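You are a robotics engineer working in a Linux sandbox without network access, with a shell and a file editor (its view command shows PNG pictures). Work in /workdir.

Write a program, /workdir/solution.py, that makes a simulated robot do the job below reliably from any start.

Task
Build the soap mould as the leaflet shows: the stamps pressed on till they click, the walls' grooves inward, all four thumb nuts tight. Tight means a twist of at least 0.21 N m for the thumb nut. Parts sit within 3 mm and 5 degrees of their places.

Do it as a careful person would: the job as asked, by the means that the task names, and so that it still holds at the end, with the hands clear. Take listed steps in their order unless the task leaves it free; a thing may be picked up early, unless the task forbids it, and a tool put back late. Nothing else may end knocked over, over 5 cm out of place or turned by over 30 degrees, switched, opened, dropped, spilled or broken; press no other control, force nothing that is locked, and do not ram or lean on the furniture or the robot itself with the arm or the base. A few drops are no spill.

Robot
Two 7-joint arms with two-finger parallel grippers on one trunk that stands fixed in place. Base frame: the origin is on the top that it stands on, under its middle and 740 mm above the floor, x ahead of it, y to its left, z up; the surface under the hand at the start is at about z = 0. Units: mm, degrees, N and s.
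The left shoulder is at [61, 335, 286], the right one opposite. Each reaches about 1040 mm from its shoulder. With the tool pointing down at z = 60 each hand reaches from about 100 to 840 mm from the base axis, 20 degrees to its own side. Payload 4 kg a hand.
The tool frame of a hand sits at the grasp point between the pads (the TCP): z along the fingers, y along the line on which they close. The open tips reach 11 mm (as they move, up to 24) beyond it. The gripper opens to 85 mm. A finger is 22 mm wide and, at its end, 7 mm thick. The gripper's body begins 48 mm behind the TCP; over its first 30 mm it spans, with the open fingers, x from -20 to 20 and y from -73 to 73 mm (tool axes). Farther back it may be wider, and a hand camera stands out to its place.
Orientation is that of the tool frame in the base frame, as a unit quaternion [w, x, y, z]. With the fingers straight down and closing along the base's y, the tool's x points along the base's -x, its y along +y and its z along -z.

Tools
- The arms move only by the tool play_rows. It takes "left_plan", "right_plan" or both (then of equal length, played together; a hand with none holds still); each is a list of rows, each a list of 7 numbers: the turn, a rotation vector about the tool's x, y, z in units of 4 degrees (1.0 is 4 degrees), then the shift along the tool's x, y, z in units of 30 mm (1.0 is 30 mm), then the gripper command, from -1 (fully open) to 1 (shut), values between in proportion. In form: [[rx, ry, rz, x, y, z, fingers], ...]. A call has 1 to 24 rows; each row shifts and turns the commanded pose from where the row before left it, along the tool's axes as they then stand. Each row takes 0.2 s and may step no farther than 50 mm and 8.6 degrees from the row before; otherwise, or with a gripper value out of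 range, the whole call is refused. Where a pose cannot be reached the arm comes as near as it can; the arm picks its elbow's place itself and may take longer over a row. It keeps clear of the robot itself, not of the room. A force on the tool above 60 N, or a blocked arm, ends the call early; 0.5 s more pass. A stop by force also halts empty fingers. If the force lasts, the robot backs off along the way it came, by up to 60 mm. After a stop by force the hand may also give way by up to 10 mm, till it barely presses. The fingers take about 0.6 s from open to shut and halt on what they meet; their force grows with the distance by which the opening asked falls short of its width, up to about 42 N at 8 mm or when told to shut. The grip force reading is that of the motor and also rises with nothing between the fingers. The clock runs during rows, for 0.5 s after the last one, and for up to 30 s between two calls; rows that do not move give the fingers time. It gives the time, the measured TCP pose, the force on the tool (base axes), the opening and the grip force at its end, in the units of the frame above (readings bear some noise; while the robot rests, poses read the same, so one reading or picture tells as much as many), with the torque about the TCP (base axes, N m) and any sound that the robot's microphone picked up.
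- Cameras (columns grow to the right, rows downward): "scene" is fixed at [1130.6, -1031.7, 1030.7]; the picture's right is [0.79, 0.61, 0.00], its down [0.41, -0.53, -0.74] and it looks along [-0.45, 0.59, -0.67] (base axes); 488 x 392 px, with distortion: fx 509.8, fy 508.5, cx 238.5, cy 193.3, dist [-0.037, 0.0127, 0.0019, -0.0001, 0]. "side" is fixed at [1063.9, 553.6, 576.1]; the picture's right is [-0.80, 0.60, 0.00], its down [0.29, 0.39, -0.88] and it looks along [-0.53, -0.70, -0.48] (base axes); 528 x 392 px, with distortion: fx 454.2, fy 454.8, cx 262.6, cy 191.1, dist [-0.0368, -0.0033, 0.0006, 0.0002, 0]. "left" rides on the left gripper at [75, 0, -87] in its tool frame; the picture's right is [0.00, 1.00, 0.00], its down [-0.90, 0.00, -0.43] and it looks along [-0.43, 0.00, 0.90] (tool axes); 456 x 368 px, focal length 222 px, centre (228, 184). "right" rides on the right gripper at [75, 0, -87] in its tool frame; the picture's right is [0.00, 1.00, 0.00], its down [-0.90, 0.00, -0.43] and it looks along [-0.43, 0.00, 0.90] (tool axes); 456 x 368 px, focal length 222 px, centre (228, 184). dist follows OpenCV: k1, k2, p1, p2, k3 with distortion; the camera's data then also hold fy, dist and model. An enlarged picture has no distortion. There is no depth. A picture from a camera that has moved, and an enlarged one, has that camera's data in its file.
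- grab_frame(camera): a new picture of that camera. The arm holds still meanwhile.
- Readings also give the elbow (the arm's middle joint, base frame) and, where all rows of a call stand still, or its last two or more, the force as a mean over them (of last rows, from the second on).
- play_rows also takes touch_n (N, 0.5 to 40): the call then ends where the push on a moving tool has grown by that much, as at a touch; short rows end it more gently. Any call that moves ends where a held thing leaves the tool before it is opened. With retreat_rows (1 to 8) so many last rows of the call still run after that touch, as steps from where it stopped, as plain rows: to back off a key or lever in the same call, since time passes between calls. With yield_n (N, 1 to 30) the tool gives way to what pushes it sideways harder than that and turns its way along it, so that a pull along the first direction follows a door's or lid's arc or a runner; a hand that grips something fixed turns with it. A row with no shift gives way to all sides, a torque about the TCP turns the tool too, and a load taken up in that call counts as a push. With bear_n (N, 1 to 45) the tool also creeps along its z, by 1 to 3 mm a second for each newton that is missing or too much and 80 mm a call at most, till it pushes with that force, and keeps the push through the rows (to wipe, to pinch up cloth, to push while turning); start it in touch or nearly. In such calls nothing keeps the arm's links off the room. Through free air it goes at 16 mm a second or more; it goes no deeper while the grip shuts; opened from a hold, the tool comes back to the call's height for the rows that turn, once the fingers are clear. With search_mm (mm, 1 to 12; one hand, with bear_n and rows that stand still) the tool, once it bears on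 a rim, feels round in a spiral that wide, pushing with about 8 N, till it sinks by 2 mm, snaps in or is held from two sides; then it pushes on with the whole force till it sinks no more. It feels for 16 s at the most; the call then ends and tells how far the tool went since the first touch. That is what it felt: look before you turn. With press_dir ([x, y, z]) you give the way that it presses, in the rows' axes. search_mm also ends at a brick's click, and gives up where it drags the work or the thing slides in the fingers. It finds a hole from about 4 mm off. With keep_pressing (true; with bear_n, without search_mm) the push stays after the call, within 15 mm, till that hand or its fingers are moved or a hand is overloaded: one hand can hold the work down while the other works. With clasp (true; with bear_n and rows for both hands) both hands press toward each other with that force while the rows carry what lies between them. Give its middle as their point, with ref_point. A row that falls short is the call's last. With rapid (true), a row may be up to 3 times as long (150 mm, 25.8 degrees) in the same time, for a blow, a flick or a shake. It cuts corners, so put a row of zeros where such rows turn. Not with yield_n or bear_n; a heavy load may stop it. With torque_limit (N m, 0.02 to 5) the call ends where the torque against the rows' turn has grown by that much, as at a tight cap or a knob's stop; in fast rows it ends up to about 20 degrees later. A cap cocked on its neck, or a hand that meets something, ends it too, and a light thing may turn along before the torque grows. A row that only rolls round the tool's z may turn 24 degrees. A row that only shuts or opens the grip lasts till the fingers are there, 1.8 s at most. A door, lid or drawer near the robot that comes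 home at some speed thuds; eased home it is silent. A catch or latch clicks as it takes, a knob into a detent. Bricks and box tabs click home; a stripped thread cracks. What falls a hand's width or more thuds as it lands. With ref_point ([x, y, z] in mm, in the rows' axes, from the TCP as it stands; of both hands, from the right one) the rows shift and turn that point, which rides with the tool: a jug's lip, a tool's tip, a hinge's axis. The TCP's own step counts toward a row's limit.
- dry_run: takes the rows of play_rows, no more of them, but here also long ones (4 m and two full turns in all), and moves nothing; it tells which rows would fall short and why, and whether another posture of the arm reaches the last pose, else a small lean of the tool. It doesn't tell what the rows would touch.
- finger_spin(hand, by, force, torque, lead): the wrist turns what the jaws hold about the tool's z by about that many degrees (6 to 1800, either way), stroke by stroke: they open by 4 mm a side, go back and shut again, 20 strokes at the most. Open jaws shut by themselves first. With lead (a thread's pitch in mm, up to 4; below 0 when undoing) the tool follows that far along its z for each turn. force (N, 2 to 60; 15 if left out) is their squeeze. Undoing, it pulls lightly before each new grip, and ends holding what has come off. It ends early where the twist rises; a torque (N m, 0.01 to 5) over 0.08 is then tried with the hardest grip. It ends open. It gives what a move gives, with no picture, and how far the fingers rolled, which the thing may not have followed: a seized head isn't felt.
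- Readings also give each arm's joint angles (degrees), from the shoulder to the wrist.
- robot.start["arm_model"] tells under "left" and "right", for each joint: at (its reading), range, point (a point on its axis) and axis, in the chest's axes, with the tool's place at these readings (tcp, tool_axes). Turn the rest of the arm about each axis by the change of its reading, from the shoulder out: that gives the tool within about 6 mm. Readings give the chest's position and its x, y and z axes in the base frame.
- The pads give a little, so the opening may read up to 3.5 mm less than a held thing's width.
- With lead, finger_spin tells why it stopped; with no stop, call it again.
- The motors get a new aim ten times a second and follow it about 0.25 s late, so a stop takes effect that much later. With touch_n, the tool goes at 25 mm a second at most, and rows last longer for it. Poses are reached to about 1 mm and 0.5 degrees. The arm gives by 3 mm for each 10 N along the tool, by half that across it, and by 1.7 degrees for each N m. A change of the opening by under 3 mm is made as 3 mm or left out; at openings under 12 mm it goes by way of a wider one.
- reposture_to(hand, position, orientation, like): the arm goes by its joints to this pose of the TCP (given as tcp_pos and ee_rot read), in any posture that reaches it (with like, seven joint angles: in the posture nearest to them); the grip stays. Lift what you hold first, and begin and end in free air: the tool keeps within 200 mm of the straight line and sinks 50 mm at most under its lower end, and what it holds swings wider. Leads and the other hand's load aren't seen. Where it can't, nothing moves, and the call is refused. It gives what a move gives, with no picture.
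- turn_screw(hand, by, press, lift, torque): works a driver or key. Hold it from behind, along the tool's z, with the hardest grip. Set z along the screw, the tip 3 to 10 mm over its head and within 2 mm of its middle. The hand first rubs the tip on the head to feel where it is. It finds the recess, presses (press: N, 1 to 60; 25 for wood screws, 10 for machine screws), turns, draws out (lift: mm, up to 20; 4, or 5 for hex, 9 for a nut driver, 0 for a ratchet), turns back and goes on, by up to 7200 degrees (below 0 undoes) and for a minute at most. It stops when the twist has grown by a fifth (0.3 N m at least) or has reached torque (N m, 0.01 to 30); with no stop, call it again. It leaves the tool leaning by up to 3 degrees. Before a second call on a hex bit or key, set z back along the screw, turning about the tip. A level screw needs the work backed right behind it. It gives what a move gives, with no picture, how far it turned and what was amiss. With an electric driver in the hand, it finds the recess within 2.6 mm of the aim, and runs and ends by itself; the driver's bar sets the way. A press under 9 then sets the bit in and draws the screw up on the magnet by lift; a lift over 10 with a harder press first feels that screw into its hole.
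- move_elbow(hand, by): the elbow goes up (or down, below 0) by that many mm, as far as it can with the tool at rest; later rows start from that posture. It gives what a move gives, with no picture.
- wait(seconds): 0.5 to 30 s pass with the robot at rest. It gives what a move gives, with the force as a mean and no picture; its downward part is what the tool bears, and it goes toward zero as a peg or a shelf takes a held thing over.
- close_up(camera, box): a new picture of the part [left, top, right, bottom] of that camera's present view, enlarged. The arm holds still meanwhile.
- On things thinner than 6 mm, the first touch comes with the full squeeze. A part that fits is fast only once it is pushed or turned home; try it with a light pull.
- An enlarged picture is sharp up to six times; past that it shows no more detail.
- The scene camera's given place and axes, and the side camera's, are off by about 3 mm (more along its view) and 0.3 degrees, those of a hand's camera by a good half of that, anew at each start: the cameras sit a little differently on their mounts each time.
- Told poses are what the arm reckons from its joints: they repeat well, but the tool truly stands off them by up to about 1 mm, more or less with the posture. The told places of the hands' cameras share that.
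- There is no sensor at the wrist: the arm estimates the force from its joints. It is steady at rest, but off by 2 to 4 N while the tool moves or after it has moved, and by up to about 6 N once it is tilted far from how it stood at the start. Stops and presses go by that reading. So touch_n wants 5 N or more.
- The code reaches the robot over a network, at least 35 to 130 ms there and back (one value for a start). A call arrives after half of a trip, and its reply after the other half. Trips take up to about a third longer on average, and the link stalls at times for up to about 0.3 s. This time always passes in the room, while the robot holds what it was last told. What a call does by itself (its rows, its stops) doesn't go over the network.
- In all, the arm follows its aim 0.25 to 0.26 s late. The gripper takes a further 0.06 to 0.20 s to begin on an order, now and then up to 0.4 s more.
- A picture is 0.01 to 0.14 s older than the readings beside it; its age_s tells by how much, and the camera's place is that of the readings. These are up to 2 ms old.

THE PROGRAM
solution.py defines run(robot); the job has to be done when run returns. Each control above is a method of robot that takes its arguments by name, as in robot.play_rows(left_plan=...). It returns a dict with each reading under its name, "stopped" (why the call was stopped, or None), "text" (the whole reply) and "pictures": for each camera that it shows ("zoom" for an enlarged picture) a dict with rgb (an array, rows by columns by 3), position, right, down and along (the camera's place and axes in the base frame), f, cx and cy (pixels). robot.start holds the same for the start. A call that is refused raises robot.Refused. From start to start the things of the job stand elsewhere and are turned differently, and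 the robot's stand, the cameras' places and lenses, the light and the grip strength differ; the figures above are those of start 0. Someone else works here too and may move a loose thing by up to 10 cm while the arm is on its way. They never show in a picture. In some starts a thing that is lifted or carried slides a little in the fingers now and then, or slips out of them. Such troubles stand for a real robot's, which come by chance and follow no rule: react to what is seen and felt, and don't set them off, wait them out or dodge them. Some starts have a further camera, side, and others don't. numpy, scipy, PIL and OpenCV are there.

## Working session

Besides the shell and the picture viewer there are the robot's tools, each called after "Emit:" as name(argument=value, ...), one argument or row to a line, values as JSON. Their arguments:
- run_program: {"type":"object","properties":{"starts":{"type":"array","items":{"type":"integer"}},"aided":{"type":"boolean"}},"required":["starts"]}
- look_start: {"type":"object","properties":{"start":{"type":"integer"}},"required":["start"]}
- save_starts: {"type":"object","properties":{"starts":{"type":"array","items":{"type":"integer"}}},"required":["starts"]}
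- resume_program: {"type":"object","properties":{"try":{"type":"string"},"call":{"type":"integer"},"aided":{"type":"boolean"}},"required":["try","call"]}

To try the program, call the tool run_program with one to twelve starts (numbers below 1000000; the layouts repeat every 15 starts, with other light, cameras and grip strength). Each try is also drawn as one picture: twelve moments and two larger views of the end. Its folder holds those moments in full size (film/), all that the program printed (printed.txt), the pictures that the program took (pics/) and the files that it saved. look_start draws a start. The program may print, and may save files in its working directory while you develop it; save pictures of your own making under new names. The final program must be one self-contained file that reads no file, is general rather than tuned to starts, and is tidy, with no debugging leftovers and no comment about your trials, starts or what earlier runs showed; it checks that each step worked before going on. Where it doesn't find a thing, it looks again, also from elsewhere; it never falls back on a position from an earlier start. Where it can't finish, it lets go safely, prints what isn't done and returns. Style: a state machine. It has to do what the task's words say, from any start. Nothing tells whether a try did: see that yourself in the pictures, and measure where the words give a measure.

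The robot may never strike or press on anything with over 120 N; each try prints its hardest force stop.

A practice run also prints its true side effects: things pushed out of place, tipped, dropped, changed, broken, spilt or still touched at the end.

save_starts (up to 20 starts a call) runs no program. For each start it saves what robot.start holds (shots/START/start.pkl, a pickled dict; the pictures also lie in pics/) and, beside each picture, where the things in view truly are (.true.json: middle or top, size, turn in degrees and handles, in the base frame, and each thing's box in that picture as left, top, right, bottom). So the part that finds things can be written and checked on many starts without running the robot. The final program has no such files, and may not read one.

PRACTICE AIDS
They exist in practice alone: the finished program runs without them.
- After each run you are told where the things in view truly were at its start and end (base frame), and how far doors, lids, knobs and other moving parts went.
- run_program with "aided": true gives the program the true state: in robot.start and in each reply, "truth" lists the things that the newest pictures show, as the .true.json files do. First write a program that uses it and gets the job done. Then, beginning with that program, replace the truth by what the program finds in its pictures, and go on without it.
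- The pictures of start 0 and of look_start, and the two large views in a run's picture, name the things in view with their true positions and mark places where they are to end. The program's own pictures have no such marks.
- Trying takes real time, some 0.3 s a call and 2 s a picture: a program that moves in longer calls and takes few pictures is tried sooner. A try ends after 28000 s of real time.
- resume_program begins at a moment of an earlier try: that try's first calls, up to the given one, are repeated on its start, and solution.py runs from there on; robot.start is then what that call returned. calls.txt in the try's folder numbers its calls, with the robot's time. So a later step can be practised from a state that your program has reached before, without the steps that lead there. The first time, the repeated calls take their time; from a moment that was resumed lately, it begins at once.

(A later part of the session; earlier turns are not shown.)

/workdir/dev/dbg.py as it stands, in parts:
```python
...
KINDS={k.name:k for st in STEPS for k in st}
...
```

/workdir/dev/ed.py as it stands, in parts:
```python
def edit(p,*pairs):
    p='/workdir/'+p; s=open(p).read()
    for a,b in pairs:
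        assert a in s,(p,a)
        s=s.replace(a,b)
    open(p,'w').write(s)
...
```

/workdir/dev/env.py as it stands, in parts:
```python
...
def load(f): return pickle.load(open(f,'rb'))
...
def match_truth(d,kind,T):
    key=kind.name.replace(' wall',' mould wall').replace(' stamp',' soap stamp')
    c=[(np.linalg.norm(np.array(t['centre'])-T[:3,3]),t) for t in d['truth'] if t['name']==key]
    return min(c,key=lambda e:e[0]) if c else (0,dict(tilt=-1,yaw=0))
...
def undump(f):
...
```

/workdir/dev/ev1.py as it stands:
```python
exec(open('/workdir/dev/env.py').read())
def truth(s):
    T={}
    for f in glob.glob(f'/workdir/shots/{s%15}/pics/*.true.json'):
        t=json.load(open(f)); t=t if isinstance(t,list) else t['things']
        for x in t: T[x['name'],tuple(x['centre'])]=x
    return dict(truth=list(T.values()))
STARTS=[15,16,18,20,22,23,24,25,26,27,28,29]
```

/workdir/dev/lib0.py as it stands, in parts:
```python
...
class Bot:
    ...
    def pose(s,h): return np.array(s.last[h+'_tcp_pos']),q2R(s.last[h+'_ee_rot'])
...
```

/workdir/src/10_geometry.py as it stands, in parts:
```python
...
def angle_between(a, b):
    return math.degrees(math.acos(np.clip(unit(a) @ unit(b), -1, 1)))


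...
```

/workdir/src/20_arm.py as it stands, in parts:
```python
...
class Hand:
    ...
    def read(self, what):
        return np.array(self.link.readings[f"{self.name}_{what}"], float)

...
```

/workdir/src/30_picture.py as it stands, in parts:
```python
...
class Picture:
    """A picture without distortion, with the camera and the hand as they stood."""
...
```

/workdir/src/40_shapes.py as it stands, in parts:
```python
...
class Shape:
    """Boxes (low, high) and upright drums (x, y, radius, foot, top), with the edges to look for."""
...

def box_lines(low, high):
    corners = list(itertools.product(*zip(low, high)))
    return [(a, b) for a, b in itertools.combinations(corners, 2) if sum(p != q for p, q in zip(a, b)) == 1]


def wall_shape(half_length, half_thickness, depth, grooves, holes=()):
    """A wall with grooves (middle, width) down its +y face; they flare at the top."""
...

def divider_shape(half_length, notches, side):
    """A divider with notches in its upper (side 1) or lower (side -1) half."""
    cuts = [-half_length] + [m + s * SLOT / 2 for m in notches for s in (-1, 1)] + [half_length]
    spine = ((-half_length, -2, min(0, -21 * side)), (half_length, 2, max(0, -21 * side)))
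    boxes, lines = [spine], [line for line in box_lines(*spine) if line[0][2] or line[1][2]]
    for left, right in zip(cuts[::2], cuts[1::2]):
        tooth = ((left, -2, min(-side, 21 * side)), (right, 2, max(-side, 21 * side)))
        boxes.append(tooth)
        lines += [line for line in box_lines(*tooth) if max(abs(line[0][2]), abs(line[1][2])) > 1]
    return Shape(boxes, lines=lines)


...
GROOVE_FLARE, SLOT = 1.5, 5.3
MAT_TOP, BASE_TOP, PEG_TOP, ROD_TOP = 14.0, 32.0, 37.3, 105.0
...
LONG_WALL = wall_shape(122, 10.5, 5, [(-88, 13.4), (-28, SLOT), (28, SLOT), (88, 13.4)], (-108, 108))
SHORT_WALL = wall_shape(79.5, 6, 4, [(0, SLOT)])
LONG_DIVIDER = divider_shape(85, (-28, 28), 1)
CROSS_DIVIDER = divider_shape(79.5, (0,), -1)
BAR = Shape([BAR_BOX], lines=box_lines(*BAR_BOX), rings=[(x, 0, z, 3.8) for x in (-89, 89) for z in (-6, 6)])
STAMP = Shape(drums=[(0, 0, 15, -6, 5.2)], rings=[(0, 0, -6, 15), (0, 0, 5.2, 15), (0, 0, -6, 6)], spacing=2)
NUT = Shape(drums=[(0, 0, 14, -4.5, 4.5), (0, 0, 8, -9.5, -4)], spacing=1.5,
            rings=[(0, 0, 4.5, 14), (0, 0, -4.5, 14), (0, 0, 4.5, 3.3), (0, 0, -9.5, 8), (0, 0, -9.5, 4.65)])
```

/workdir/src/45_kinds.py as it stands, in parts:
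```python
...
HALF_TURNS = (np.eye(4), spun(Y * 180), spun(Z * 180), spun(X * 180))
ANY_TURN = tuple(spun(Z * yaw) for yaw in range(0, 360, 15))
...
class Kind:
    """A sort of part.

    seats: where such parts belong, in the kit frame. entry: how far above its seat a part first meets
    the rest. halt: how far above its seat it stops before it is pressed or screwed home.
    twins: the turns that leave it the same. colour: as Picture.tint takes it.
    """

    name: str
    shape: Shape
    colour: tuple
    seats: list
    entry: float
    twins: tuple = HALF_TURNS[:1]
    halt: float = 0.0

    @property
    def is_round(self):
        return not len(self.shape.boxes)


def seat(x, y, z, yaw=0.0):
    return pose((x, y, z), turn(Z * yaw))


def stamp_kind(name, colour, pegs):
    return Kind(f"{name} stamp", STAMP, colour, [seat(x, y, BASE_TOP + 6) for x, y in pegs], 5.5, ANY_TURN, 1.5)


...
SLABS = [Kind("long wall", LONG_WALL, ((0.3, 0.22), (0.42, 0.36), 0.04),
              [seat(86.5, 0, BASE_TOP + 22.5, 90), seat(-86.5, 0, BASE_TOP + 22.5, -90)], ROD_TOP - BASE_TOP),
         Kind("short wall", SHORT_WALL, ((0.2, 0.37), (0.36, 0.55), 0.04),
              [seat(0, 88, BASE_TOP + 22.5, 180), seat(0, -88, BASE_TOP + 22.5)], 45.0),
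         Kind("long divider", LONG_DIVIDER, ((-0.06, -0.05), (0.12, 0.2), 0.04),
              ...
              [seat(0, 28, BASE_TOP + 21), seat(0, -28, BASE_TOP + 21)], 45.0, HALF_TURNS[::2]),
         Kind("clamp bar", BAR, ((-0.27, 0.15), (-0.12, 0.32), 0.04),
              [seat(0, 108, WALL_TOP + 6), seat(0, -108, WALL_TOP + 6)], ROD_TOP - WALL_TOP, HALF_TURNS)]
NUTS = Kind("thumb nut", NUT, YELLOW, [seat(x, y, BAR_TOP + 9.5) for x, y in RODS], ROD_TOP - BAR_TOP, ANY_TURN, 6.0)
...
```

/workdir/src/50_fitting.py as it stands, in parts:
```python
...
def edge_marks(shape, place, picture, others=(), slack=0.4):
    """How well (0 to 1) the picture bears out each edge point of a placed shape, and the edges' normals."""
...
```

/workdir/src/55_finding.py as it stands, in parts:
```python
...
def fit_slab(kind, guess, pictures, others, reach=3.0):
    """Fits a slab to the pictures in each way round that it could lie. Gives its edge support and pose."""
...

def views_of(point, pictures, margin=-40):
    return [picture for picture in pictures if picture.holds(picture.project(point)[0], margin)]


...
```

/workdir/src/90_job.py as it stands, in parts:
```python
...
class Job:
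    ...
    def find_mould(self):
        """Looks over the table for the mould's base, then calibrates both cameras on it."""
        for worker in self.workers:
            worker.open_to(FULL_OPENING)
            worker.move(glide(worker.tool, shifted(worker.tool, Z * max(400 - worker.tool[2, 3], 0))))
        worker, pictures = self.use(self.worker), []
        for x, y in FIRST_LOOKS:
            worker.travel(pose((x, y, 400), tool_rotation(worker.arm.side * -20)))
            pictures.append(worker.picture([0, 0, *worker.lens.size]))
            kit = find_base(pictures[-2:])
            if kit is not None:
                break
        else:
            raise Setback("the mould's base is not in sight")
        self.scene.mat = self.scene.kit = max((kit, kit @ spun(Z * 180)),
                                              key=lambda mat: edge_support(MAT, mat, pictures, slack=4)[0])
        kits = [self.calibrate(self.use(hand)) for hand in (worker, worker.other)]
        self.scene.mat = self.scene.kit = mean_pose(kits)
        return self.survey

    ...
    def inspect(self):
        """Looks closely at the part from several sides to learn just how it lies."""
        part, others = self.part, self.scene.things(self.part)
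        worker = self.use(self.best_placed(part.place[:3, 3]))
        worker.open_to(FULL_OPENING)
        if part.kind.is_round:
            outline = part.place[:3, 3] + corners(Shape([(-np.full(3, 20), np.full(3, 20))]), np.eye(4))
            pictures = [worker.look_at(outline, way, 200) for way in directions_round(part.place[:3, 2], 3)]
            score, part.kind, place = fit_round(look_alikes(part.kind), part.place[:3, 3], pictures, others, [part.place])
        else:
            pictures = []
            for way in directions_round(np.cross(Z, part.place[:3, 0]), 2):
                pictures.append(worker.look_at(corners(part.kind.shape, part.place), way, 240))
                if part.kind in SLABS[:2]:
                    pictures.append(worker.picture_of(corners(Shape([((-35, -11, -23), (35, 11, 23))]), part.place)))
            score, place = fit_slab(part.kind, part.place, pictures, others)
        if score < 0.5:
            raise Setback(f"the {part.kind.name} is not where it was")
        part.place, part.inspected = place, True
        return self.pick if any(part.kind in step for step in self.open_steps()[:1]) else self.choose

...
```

View /workdir/v/a.png

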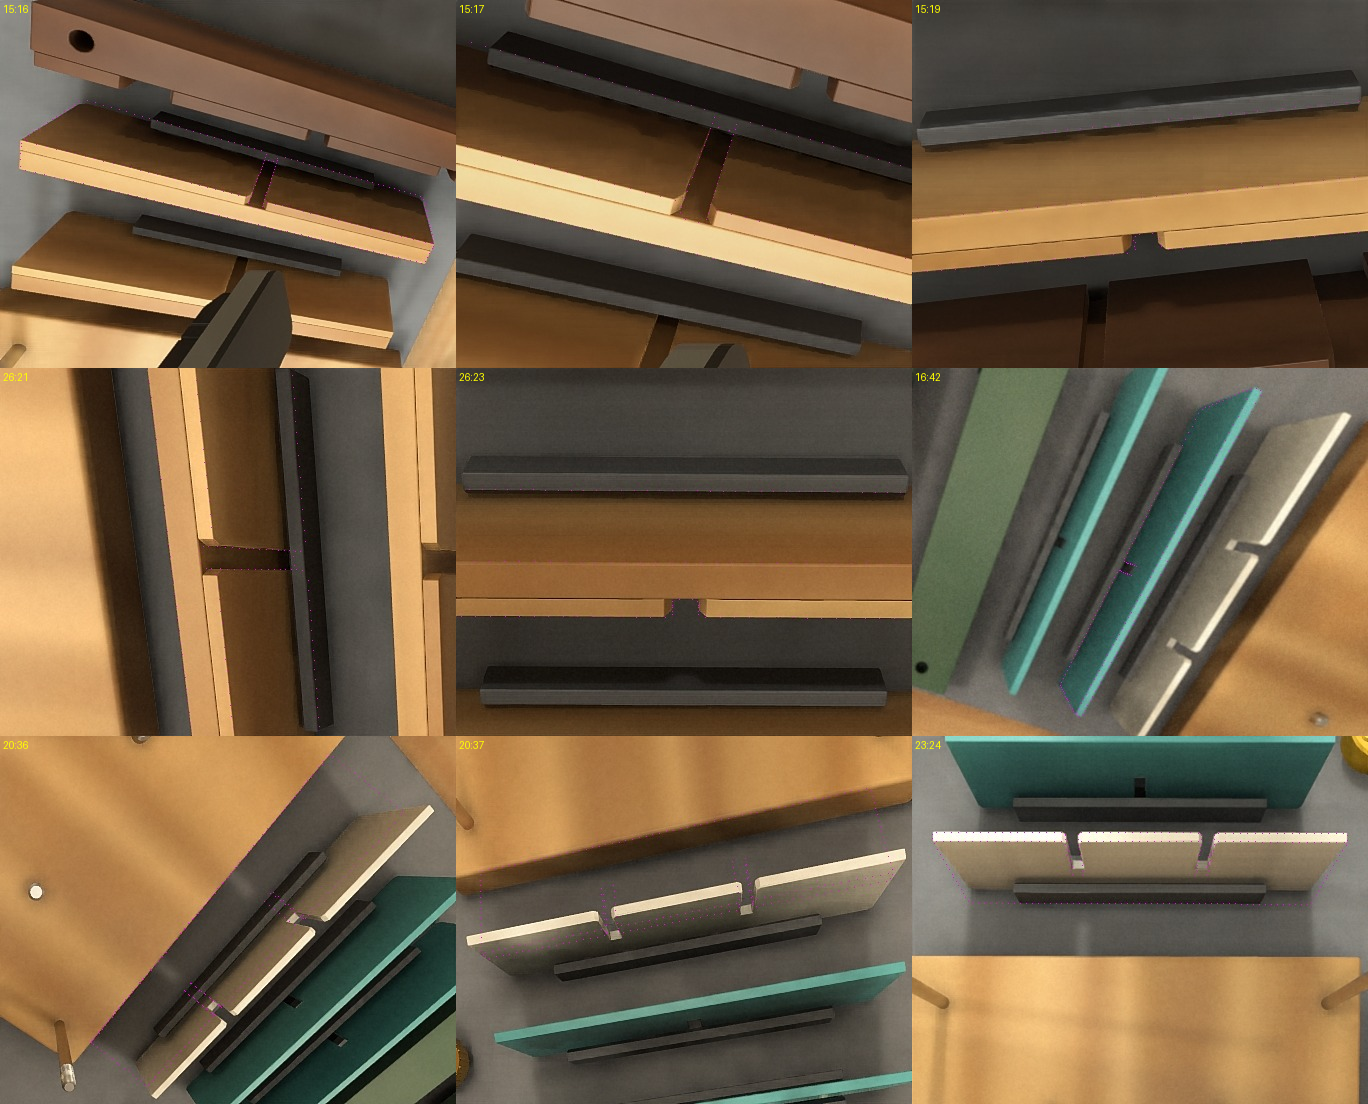

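```bash
cd /workdir && python3 - <<'E'
from dev.ed import *
S='src/40_shapes.py'
edit(S,('''def box_lines(low, high):''','''def racked(shape):
    """The shape without the edges that the rails of its rack hide."""
    kept = (np.abs(shape.points[:, 0]) > 53) | (shape.points[:, 2] > shape.low[2] + 12)
    shape.points, shape.tangents = shape.points[kept], shape.tangents[kept]
    return shape


def box_lines(low, high):'''),
('''def divider_shape(''','''def flares_of(wall):
    """The edges that the flares of its grooves make on a wall's top."""
    lines = [((x, low[1] + 1.7, wall.high[2]), (x, high[1] - 0.7, wall.high[2])) for low, high in wall.boxes[1:]
             for x in (low[0] + GROOVE_FLARE, high[0] - GROOVE_FLARE) if abs(x) < wall.high[0] - 5]
    return Shape(wall.boxes, lines=lines, spacing=0.5)


def divider_shape('''),
("SHORT_WALL = wall_shape(79.5, 6, 4, [(0, SLOT)])","SHORT_WALL = racked(wall_shape(79.5, 6, 4, [(0, SLOT)]))"),
("LONG_DIVIDER = divider_shape(85, (-28, 28), 1)","LONG_DIVIDER = racked(divider_shape(85, (-28, 28), 1))"),
("CROSS_DIVIDER = divider_shape(79.5, (0,), -1)","CROSS_DIVIDER = racked(divider_shape(79.5, (0,), -1))"),
("NUT = Shape(","STAMP_HOLE = Shape([((-10, -10, -6), (10, 10, 5))], rings=[(0, 0, -6, 6), (0, 0, -4.5, 3.7)], spacing=1)\nNUT = Shape("))
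K='src/45_kinds.py'
edit(K,("    twins: the turns that leave it the same. colour: as Picture.tint takes it.\n","    twins: the turns that leave it the same. cue: the small marks that tell which way is up, where\n    the outline doesn't. colour: as Picture.tint takes it.\n"),
("    halt: float = 0.0\n","    halt: float = 0.0\n    cue: Shape = None\n"),
('''    return Kind(f"{name} stamp", STAMP, colour, [seat(x, y, BASE_TOP + 6) for x, y in pegs], 5.5, ANY_TURN, 1.5)''',
'''    seats = [seat(x, y, BASE_TOP + 6) for x, y in pegs]
    return Kind(f"{name} stamp", STAMP, colour, seats, 5.5, ANY_TURN, 1.5, STAMP_HOLE)'''),
("-90)], ROD_TOP - BASE_TOP),","-90)], ROD_TOP - BASE_TOP,\n              cue=flares_of(LONG_WALL)),"),
("BASE_TOP + 22.5)], 45.0),","BASE_TOP + 22.5)], 45.0, cue=flares_of(SHORT_WALL)),"))
edit('src/55_finding.py',('''def views_of(''','''def right_way_up(kind, place, pictures, others):
    """The pose, turned over if the pictures show the part's cue on its other side."""
    def evidence(option):
        return sum((edge_marks(kind.cue, option, picture, others, 0.5)[0] - 0.4).sum() for picture in pictures)

    if kind.cue is None:
        return place
    return max(place, place @ pose(Z * (kind.shape.low + kind.shape.high)) @ HALF_TURNS[1], key=evidence)


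def views_of('''))
edit('src/90_job.py',("part.place, part.inspected = place, True","part.place, part.inspected = right_way_up(part.kind, place, pictures, others), True"))
E
cat > /tmp/t7.py <<'E'
exec(open('/workdir/dev/ev1.py').read())
for s in STARTS:
    tr=truth(s); out=[]; ex={}
    for f in sorted(glob.glob(f'/workdir/runs/020_start{s}/p*_insp.pkl')):
        d=load(f); r=d['result']; kind=KINDS[(d.get('kind') or r[1])[1]]
        if kind is NUTS or kind.name=='clamp bar': continue
        d=undump(f); P,O=d['pictures'],d['others']; sc,T=r[0],r[-1]
        if not kind.is_round: sc,T=fit_slab(kind,d['guess'],P,O)
        T=right_way_up(kind,T,P,O); e,t=match_truth(tr,kind,T); tilt=angle_between(T[:3,2],Z); ev=''
        odd=sc<.75 or abs(tilt-t['tilt'])>1.5
        if kind.cue:
            ms=[np.concatenate([edge_marks(kind.cue,o,p,O,.5)[0] for p in P]) for o in (T,T@pose(Z*(kind.shape.low+kind.shape.high))@HALF_TURNS[1])]
            ev=' '.join(f"{m.mean() if len(m) else 0:.2f}/{len(m)}" for m in ms)
            odd|=(len(ms[0]) and ms[0].mean()<.65) or (len(ms[1]) and ms[1].mean()>.25) or t['tilt']>60
        if odd: out.append(f"{f[-12:-9]}:{kind.name[:7]} {sc:.2f} {tilt:.0f}/{t['tilt']} {ev}")
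    print(s,'; '.join(out))
E
timeout 400 python3 -u /tmp/t7.py
```

```text
15 007:lavende 0.81 0/0 0.00/0 0.31/114; 019:short w 0.89 0/0 0.64/40 0.00/0; 029:honey s 0.88 89/90 0.92/38 0.48/76; 034:honey s 0.88 0/0 0.00/0 0.29/114
16 005:long wa 0.89 90/90 0.30/84 0.17/84; 023:lavende 0.86 0/0 0.00/0 0.33/114; 026:mint st 0.92 0/0 0.00/0 0.30/114; 029:mint st 0.87 0/0 0.00/0 0.30/114; 032:honey s 0.92 0/0 0.00/0 0.27/114
18 008:lavende 0.82 0/0 0.00/0 0.28/114; 011:lavende 0.83 0/0 0.00/0 0.28/114; 026:mint st 0.89 0/0 0.00/0 0.32/114; 029:honey s 0.90 0/0 0.00/0 0.29/114; 032:honey s 0.74 1/0 0.00/0 0.24/114; 035:mint st 0.79 0/0 0.00/0 0.34/114
20 011:mint st 0.88 1/0 0.00/0 0.27/114; 022:mint st 0.89 0/0 0.00/0 0.31/114; 032:honey s 0.73 50/51 0.00/0 0.25/114; 037:long di 0.49 109/0 
22 008:lavende 0.75 49/49 0.00/0 0.25/114; 019:mint st 0.90 0/0 0.00/0 0.30/114; 026:mint st 0.92 0/0 0.00/0 0.30/114; 029:honey s 0.91 0/0 0.00/0 0.28/114; 032:lavende 0.72 44/44 0.00/0 0.25/114; 038:honey s 0.86 0/0 0.00/0 0.31/114
23 005:long wa 0.82 82/81 0.47/84 0.18/84; 016:lavende 0.83 1/0 0.00/0 0.28/114; 023:honey s 0.90 0/0 0.00/0 0.32/114; 037:honey s 0.94 0/0 0.00/0 0.29/114
24 016:mint st 0.85 0/0 0.00/0 0.35/114; 033:honey s 0.88 180/180 0.84/114 0.00/0
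25 005:long wa 0.90 89/90 0.40/84 0.21/84; 008:mint st 0.86 47/48 0.00/0 0.27/114; 018:honey s 0.88 1/0 0.00/0 0.28/114; 032:lavende 0.90 0/0 0.00/0 0.29/114; 035:honey s 0.89 0/0 0.00/0 0.28/114
26 015:mint st 0.94 0/0 0.00/0 0.33/114; 026:lavende 0.87 0/0 0.00/0 0.32/114; 029:mint st 0.89 0/0 0.00/0 0.32/114; 032:honey s 0.87 1/0 0.00/0 0.27/114; 035:honey s 0.87 1/0 0.00/0 0.27/114; 037:long di 0.74 0/0 
27 018:mint st 0.92 0/0 0.00/0 0.33/114; 038:mint st 0.91 0/0 0.00/0 0.32/114
28 005:long wa 0.90 90/90 0.35/84 0.15/84; 008:honey s 0.90 0/0 0.00/0 0.28/114; 011:honey s 0.90 0/0 0.00/0 0.30/114; 018:lavende 0.92 0/0 0.00/0 0.30/114; 021:mint st 0.92 1/0 0.00/0 0.30/114; 028:lavende 0.92 0/0 0.00/0 0.28/114; 035:mint st 0.89 0/0 0.00/0 0.29/114; 046:honey s 0.90 180/180 0.87/114 0.00/0
29 005:long wa 0.76 1/0 0.62/168 0.00/0; 008:mint st 0.57 52/49 0.00/0 0.21/114; 018:mint st 0.86 0/0 0.00/0 0.27/114; 021:lavende 0.88 1/0 0.00/0 0.27/114
```

```bash
cd /workdir; ls; wc -l src/*.py dev/*.py; cat dev/cfg.json; ls runs; df -h . | tail -1
```

```text
__pycache__
build.sh
dev
mont.py
pics
runs
shots
solution.py
src
start0
v
    14 src/00_head.py
   111 src/10_geometry.py
   172 src/20_arm.py
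   141 src/30_picture.py
   208 src/40_shapes.py
    57 src/45_kinds.py
   124 src/50_fitting.py
    85 src/52_scene.py
   347 src/55_finding.py
    77 src/60_grasps.py
   161 src/70_worker.py
   158 src/80_planning.py
   426 src/90_job.py
    63 dev/cal1.py
    40 dev/cal2.py
   130 dev/dbg.py
    23 dev/e1.py
    21 dev/e2.py
    17 dev/e3.py
    31 dev/e4.py
    35 dev/e5.py
    28 dev/e6.py
    22 dev/e7.py
    14 dev/e8.py
    10 dev/ed.py
    50 dev/env.py
     8 dev/ev1.py
    36 dev/geo.py
    47 dev/lib0.py
     5 dev/pm.py
    11 dev/vw.py
   103 dev/x1.py
     8 dev/x2.py
    20 dev/x3.py
    26 dev/x4.py
  2829 total
{"max_setbacks":1,"inspect_all":1,"dump":1}
003_start14
004_start14
005_start0
005_start1
005_start11
005_start3
005_start5
005_start6
005_start8
005_start9
006_start5
007_start14
008_start0
008_start12
008_start13
008_start7
008_start8
008_start9
009_start14
010_start14
011_start14
012_start14
013_start14
014_start14
015_start14
016_start14
017_start0
018_start4
019_start1
019_start2
019_start3
019_start5
020_start15
020_start16
020_start18
020_start20
020_start22
020_start23
020_start24
020_start25
020_start26
020_start27
020_start28
020_start29
/dev/vda        252G  2.4G   79G   3% /
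```

```bash
cd /workdir; cat src/00_head.py src/10_geometry.py src/20_arm.py src/30_picture.py
```

```text
"""Builds the soap mould of the leaflet with two arms and their hand cameras.

Units are mm, degrees and N. A pose is a 4 x 4 matrix. The kit frame lies on the table under
the middle of the mould's base, x pointing away from the leaflet and y along the base.
"""
import dataclasses
import functools
import itertools
import math

import cv2
import numpy as np
from scipy.spatial.transform import Rotation


# ---------------------------------------------------------------- geometry

X, Y, Z = np.eye(3)
DOWN = np.diag([-1.0, 1.0, -1.0])


def unit(v):
    v = np.asarray(v, float)
    return v / np.maximum(np.linalg.norm(v, axis=-1, keepdims=True), 1e-9)


def turn(vector):
    """Rotation matrix of a rotation vector in degrees."""
    return Rotation.from_rotvec(vector, degrees=True).as_matrix()


def turn_of(rotation):
    return Rotation.from_matrix(rotation).as_rotvec(degrees=True)


def angle_between(a, b):
    return math.degrees(math.acos(np.clip(unit(a) @ unit(b), -1, 1)))


def swing(a, b):
    """The least rotation vector that takes direction a to direction b."""
    axis = np.cross(a, b)
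    if np.linalg.norm(axis) < 1e-6:
        axis = np.cross(a, X if abs(unit(a)[0]) < 0.9 else Y)
    return unit(axis) * angle_between(a, b)


def wrap(degrees):
    return (degrees + 180.0) % 360.0 - 180.0


def pose(position=(0, 0, 0), rotation=None):
    result = np.eye(4)
    result[:3, 3] = position
    if rotation is not None:
        result[:3, :3] = rotation
    return result


def spun(vector):
    return pose(rotation=turn(vector))


def inverse(frame):
    return pose(-frame[:3, :3].T @ frame[:3, 3], frame[:3, :3].T)


def apply(frame, points):
    return np.asarray(points, float) @ frame[:3, :3].T + frame[:3, 3]


def shifted(frame, by):
    return pose(frame[:3, 3] + by, frame[:3, :3])


def backed(frame, by):
    """The frame drawn back along its own z."""
    return frame @ pose(-Z * by)


def apply_each(frames, points):
    """The points as each of many frames places them."""
    frames = np.asarray(frames)
    return points @ frames[:, :3, :3].transpose(0, 2, 1) + frames[:, None, :3, 3]


def nudged(frame, step):
    """The frame moved by step: a shift and a rotation vector, both in its own axes."""
    return frame @ pose(step[:3], turn(step[3:]))


def step_between(a, b):
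    relative = inverse(a) @ b
    return np.r_[relative[:3, 3], turn_of(relative[:3, :3])]


def mean_pose(frames):
    mean = np.mean(frames, 0)
    return pose(mean[:3, 3], Rotation.from_matrix(mean[:3, :3]).as_matrix())


def cheapest(costs, surcharge):
    """The least cost plus surcharge and its index, None if all are endless. surcharge is slow, and not below 0."""
    least, best = math.inf, None
    for index in np.argsort(costs):
        if costs[index] >= least:
            break
        total = costs[index] + surcharge(index)
        if total < least:
            least, best = total, index
    return least, best


def heading(direction):
    return math.degrees(math.atan2(direction[1], direction[0]))


def tool_rotation(yaw, lean=(0, 0, 0)):
    return turn(lean) @ turn(Z * yaw) @ DOWN


def yaw_and_lean(rotation):
    lean = swing(-Z, rotation[:, 2])
    return heading(-(turn(lean).T @ rotation)[:, 0]), lean


# ---------------------------------------------------------------- arms

UPPER_ARM, FOREARM, WRIST_TO_TCP = 420.9, 314.5, 309.5
SWIVELS = (20, 5, 35, -10, 50)
FULL_OPENING = 85.0


class Setback(Exception):
    """A step did not work; the state machine decides what comes next."""


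def signed_angle(a, b, axis):
    return np.degrees(np.arctan2((np.cross(a, b) * axis).sum(-1), (a * b).sum(-1)))


class Arm:
    """Kinematics of one arm, taken as a ball shoulder, a hinge elbow and a ball wrist."""

    def __init__(self, name, start):
        self.side = 1.0 if name == "left" else -1.0
        points = np.array(start["arm_model"][name]["point"])
        self.shoulder = np.array(start["chest position"]) + [*points[0, :2], points[1, 2]]

    def _elbow_axes(self, wrist):
        reach = unit(wrist - self.shoulder)
        up = unit(Z - reach * reach[..., 2:])
        return reach, up, self.side * np.cross(up, reach)

    def swivel_of(self, tool, elbow):
        _, up, out = self._elbow_axes(tool[:3, 3] - WRIST_TO_TCP * tool[:3, 2])
        return math.degrees(math.atan2((elbow - self.shoulder) @ out, (elbow - self.shoulder) @ up))

    def solve(self, tools, swivel):
        """Joint angles, elbows, wrists and slack (degrees to the nearest limit, joint 7 apart)."""
        along = tools[..., :3, 2]
        wrist = tools[..., :3, 3] - WRIST_TO_TCP * along
        span = np.linalg.norm(wrist - self.shoulder, axis=-1)
        reach, up, out = self._elbow_axes(wrist)
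        cosine = np.clip((UPPER_ARM ** 2 + span ** 2 - FOREARM ** 2) / (2 * UPPER_ARM * span), -1, 0.99999)[..., None]
        angle = np.radians(np.asarray(swivel, float))[..., None]
        upper = cosine * reach + np.sqrt(1 - cosine ** 2) * (np.cos(angle) * up + np.sin(angle) * out)
        elbow = self.shoulder + UPPER_ARM * upper
        fore = unit(wrist - elbow)
        hinge2 = unit(np.cross(Z, upper))
        hinge4 = unit(np.cross(upper, fore))
        hinge6 = unit(np.cross(fore, along))
        joints = np.stack([
            -self.side * np.degrees(np.arctan2(upper[..., 1], upper[..., 0])),
            signed_angle(Z, upper, hinge2),
            self.side * signed_angle(hinge2, hinge4, upper),
            signed_angle(upper, fore, hinge4),
            self.side * signed_angle(hinge4, hinge6, fore),
            signed_angle(fore, along, hinge6),
            self.side * signed_angle(hinge6, -tools[..., :3, 1], along)], -1)
        slack = np.min([(UPPER_ARM + FOREARM - 6 - span) * 0.6, 144 - joints[..., 3], 117 - joints[..., 5],
                        joints[..., 5] - 10, 150 - np.abs(joints[..., 4])], axis=0)
        return joints, elbow, wrist, slack

    def ease(self, tools):
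        """How comfortably each pose is reached: degrees of slack, below 0 if out of reach."""
        best = []
        for swivel in SWIVELS:
            joints, _, _, slack = self.solve(tools, swivel)
            best.append(np.minimum(slack, (160 - np.abs(joints[..., 6])) * 0.7) - 0.25 * abs(swivel - SWIVELS[0]))
        return np.max(best, axis=0)

    def strain(self, tools):
        """A cost for each pose that grows near the arm's limits and is endless beyond them."""
        ease = self.ease(np.asarray(tools))
        return np.where(ease > 2, 1.5 * np.maximum(20 - ease, 0), math.inf)


def glide(start, goal, yaw_change=None, step=45.0, turn_step=8.0):
    """Poses along a straight way from start to goal, the turn split into yaw and lean."""
    yaw, lean = yaw_and_lean(start[:3, :3])
    goal_yaw, goal_lean = yaw_and_lean(goal[:3, :3])
    if yaw_change is None:
        yaw_change = wrap(goal_yaw - yaw)
    way = goal[:3, 3] - start[:3, 3]
    bend = np.linalg.norm(goal_lean - lean)
    angle = math.hypot(yaw_change, bend) + 0.5 * bend * math.radians(np.linalg.norm(lean + goal_lean) / 2)
    count = max(1, math.ceil(np.linalg.norm(way) / step), math.ceil(angle / turn_step))
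    return [pose(start[:3, 3] + t * way, tool_rotation(yaw + t * yaw_change, lean + t * (goal_lean - lean)))
            for t in np.arange(1, count + 1) / count]


class Link:
    """The robot, with its newest readings."""

    def __init__(self, robot):
        self.robot = robot
        self.readings = dict(robot.start)
        self.heard = ""

    def call(self, control, **arguments):
        try:
            reply = getattr(self.robot, control)(**arguments)
        except self.robot.Refused as refusal:
            raise Setback(f"{control} was refused: {refusal}") from refusal
        self.readings.update(reply)
        self.heard += "".join(line for line in reply["text"].splitlines() if line.startswith("heard"))
        return reply


class Hand:
    """One arm with its gripper and camera."""

    def __init__(self, link, name):
        self.link, self.name = link, name
        self.arm = Arm(name, link.readings)
        self.command = -1.0
        self.lens = Lens(link.robot.start["pictures"][name], self.tool)

    def read(self, what):
        return np.array(self.link.readings[f"{self.name}_{what}"], float)

    @property
    def tool(self):
        w, x, y, z = self.read("ee_rot")
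        return pose(self.read("tcp_pos"), Rotation.from_quat([x, y, z, w]).as_matrix())

    @property
    def opening(self):
        return float(self.read("opening"))

    @property
    def swivel(self):
        return self.arm.swivel_of(self.tool, self.read("elbow"))

    def play(self, poses, rest=0, **options):
        """Goes through the poses, counted from where the tool stands, and gives the last reply."""
        rows, before = [], self.tool
        for after in poses:
            step = step_between(before, after)
            rows.append([*(step[3:] / 4).tolist(), *(step[:3] / 30).tolist(), self.command])
            before = after
        rows += [[0.0] * 6 + [self.command]] * rest
        for first in range(0, len(rows), 24):
            reply = self.link.call("play_rows", **{f"{self.name}_plan": rows[first:first + 24]}, **options)
            if reply["stopped"]:
                break
        return reply

    def yaw_change(self, start, goal):
        """The turn about the upright from start to goal, the way round for which the wrist has room."""
        change = wrap(yaw_and_lean(goal[:3, :3])[0] - yaw_and_lean(start[:3, :3])[0])
        way = np.array([self.tool, start, *glide(start, goal, change)])
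        rolls = np.unwrap(self.arm.solve(way, np.linspace(self.swivel, SWIVELS[0], len(way)))[0][:, 6], period=360)
        end = self.read("joint angles")[6] + rolls[-1] - rolls[0]
        return change + (abs(end) > 185) * self.arm.side * math.copysign(360, end)

    def miss(self, goal):
        step = step_between(self.tool, goal)
        return np.linalg.norm(step[:3]), np.linalg.norm(step[3:])

    def open_to(self, width):
        self.command = float(np.interp(width, [0, 7.6, 20.9, 42.8, 51.2, 69.0, FULL_OPENING],
                                       [1, 0.8, 0.5, 0, -0.2, -0.6, -1]))
        self.play([], rest=1)

    def picture(self, box):
        reply = self.link.call("close_up", camera=self.name, box=[float(v) for v in box])
        return Picture(reply["pictures"]["zoom"], self.lens, self.tool, self.opening)

    def picture_of(self, points):
        """A picture enlarged on the points."""
        pixels = self.lens.pixels(apply(inverse(self.tool), points))
        middle = (pixels.min(0) + pixels.max(0)).clip(0, 2 * self.lens.size) / 2
        half = np.maximum(np.abs(pixels.clip(0, self.lens.size) - middle).max(0) + 10, self.lens.size / 12)
        return self.picture([*(middle - half).clip(0, self.lens.size * 5 / 6), *(middle + half).clip(self.lens.size / 6, self.lens.size)])


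# ---------------------------------------------------------------- pictures

CLEAR_EDGE = 0.03
DIRECTIONS = 16


def direction_index(ways):
    return np.round(np.arctan2(ways[..., 1], ways[..., 0]) / np.pi * DIRECTIONS).astype(int) % DIRECTIONS


def camera_pose(data):
    axes = np.array([data["right"], data["down"], data["along"]], float).T
    return pose(data["position"], Rotation.from_matrix(axes).as_matrix())


def lookup(image, pixels):
    """Values of an image at pixel positions of any shape, zero outside."""
    flat = np.asarray(pixels, np.float32).reshape(-1, 2)
    grid = np.zeros((-(-max(len(flat), 1) // 1024) * 1024, 2), np.float32)
    grid[:len(flat)] = flat
    values = cv2.remap(image, grid.reshape(-1, 1024, 2), None, cv2.INTER_LINEAR)
    return values.reshape(len(grid), -1)[:len(flat)].reshape(pixels.shape[:-1] + image.shape[2:])


class Lens:
    """A hand camera: its told place on the tool, its true place seen from there, and its colour cast."""

    def __init__(self, data, tool):
        self.mount, self.fix = inverse(tool) @ camera_pose(data), np.eye(4)
        self.focal, self.centre = data["f"], np.array([data["cx"], data["cy"]])
        self.size = np.array(np.shape(data["rgb"])[1::-1], float)
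        self.grey = np.array([0.04, 0.08], np.float32)

    def pixels(self, points):
        """Where points, given in the tool's frame, lie in the whole view."""
        local = apply(inverse(self.mount @ self.fix), points)
        return self.centre + self.focal * local[..., :2] / np.maximum(local[..., 2:], 10)


class Picture:
    """A picture without distortion, with the camera and the hand as they stood."""

    def __init__(self, data, lens, reading, opening):
        self.data, self.rgb = data, np.asarray(data["rgb"])
        self.focal = float(data["f"])
        self.centre = np.array([data["cx"], data["cy"]], float) - 0.5
        self.size = np.array(self.rgb.shape[1::-1], float)
        self.told, self.lens, self.reading, self.opening = camera_pose(data), lens, reading, opening
        self.jaw_margin = 1.0
        smooth = cv2.GaussianBlur(self.rgb.astype(np.float32), (0, 0), 0.9)
        level = cv2.GaussianBlur(smooth.mean(2), (0, 0), 4)[..., None] + 40
        self.slope_u = cv2.Scharr(smooth, cv2.CV_32F, 1, 0, scale=1 / 32) / level
        self.slope_v = cv2.Scharr(smooth, cv2.CV_32F, 0, 1, scale=1 / 32) / level

    def coarse(self, point, scale):
        """A smaller copy that has so many pixels to a mm at the point."""
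        factor = min(scale * np.linalg.norm(point - self.eye) / self.focal, 1.0)
        data = {key: self.data[key] * factor for key in ("f", "cx", "cy")}
        data["rgb"] = cv2.resize(self.rgb, None, fx=factor, fy=factor, interpolation=cv2.INTER_AREA)
        return Picture(self.data | data, self.lens, self.reading, self.opening)

    @property
    def camera(self):
        return self.told @ self.lens.fix

    @property
    def tool(self):
        """The tool's pose, which the camera's data give more finely than the arm's reading."""
        return self.told @ inverse(self.lens.mount)

    @property
    def eye(self):
        return self.camera[:3, 3]

    def project(self, points):
        """Pixels and depths of points."""
        local = apply(inverse(self.camera), points)
        depth = np.maximum(local[..., 2], 1.0)
        return self.centre + self.focal * local[..., :2] / depth[..., None], depth

    def holds(self, pixels, margin=2):
        inside = (pixels >= margin) & (pixels <= self.size - 1 - margin)
        return inside[..., 0] & inside[..., 1]

    def misses(self, points, others=()):
        """Whether each point lies outside the picture, or behind the hand or one of the placed shapes."""
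        missed = ~self.holds(self.project(points)[0], 4)
        jaws = jaws_shape(round(self.opening)), self.tool, self.jaw_margin
        for shape, place, grow in [jaws, *((*other, -0.5) for other in others)]:
            back = inverse(place)
            missed[~missed] = shape.hides(apply(back, points[~missed]), apply(back, self.eye), grow)
        return missed

    def rays(self, pixels):
        flat = (np.asarray(pixels, float) - self.centre) / self.focal
        return unit(np.concatenate([flat, np.ones_like(flat[..., :1])], -1) @ self.camera[:3, :3].T)

    def edge_strength(self, pixels, normals):
        """Relative change of colour across the normals, less the change along the edge."""
        du, dv = lookup(self.slope_u, pixels), lookup(self.slope_v, pixels)
        across = du * normals[..., :1] + dv * normals[..., 1:]
        along = dv * normals[..., :1] - du * normals[..., 1:]
        return np.sqrt((across ** 2).sum(-1)), np.sqrt((along ** 2).sum(-1))

    def edge_maps(self):
        """For each of several edge directions, how clearly each pixel lies on such an edge (0 to 255)."""
        uu, uv, vv = ((a * b).sum(2) for a, b in itertools.combinations_with_replacement((self.slope_u, self.slope_v), 2))
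        maps = []
        for angle in np.arange(DIRECTIONS) * np.pi / DIRECTIONS:
            c, s = math.cos(angle), math.sin(angle)
            along = np.maximum(uu * c * c + 2 * uv * c * s + vv * s * s, 0)
            strength = np.maximum(np.sqrt(np.maximum(uu + vv - along, 0)) - np.sqrt(along) - 0.004, 0)
            maps.append((255 * strength / (strength + CLEAR_EDGE)).astype(np.uint8))
        return np.array(maps)

    def marks(self, pixels, ways):
        """How clearly (0 to 1) each pixel lies on an edge that runs the given way."""
        inside = self.holds(pixels)
        column, row = np.moveaxis((pixels * inside[..., None] + 0.5).astype(np.int32), -1, 0)
        return self.edge_maps[direction_index(ways), row, column] * inside / np.float32(255)

    def line_marks(self, starts, ends, count):
        """For lines in space: the summed edge marks of so many points on each, and how many are in view."""
        a, b = (self.project(points)[0].astype(np.float32)[..., None, :] for points in (starts, ends))
        pixels = a + (b - a) * ((np.arange(count, dtype=np.float32) + 0.5) / count)[:, None]
        return self.marks(pixels, b - a).sum(-1), self.holds(pixels).sum(-1)

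    def chroma(self):
        """The logarithms of red over green and of green over blue."""
        logs = np.log(cv2.GaussianBlur(self.rgb.astype(np.float32), (0, 0), 0.7) + 4)
        return logs[..., :2] - logs[..., 1:]

    def tint(self, colour, pixels):
        """How well (0 to 1) the pixels match a colour, given as a range of chroma and a tolerance."""
        low, high, tolerance = colour
        chroma = lookup(self.chroma, pixels) - self.lens.grey
        off = np.maximum(np.maximum(low - chroma, chroma - high), 0)
        return np.exp(-0.5 * (off ** 2).sum(-1) / tolerance ** 2) * self.holds(pixels)
```

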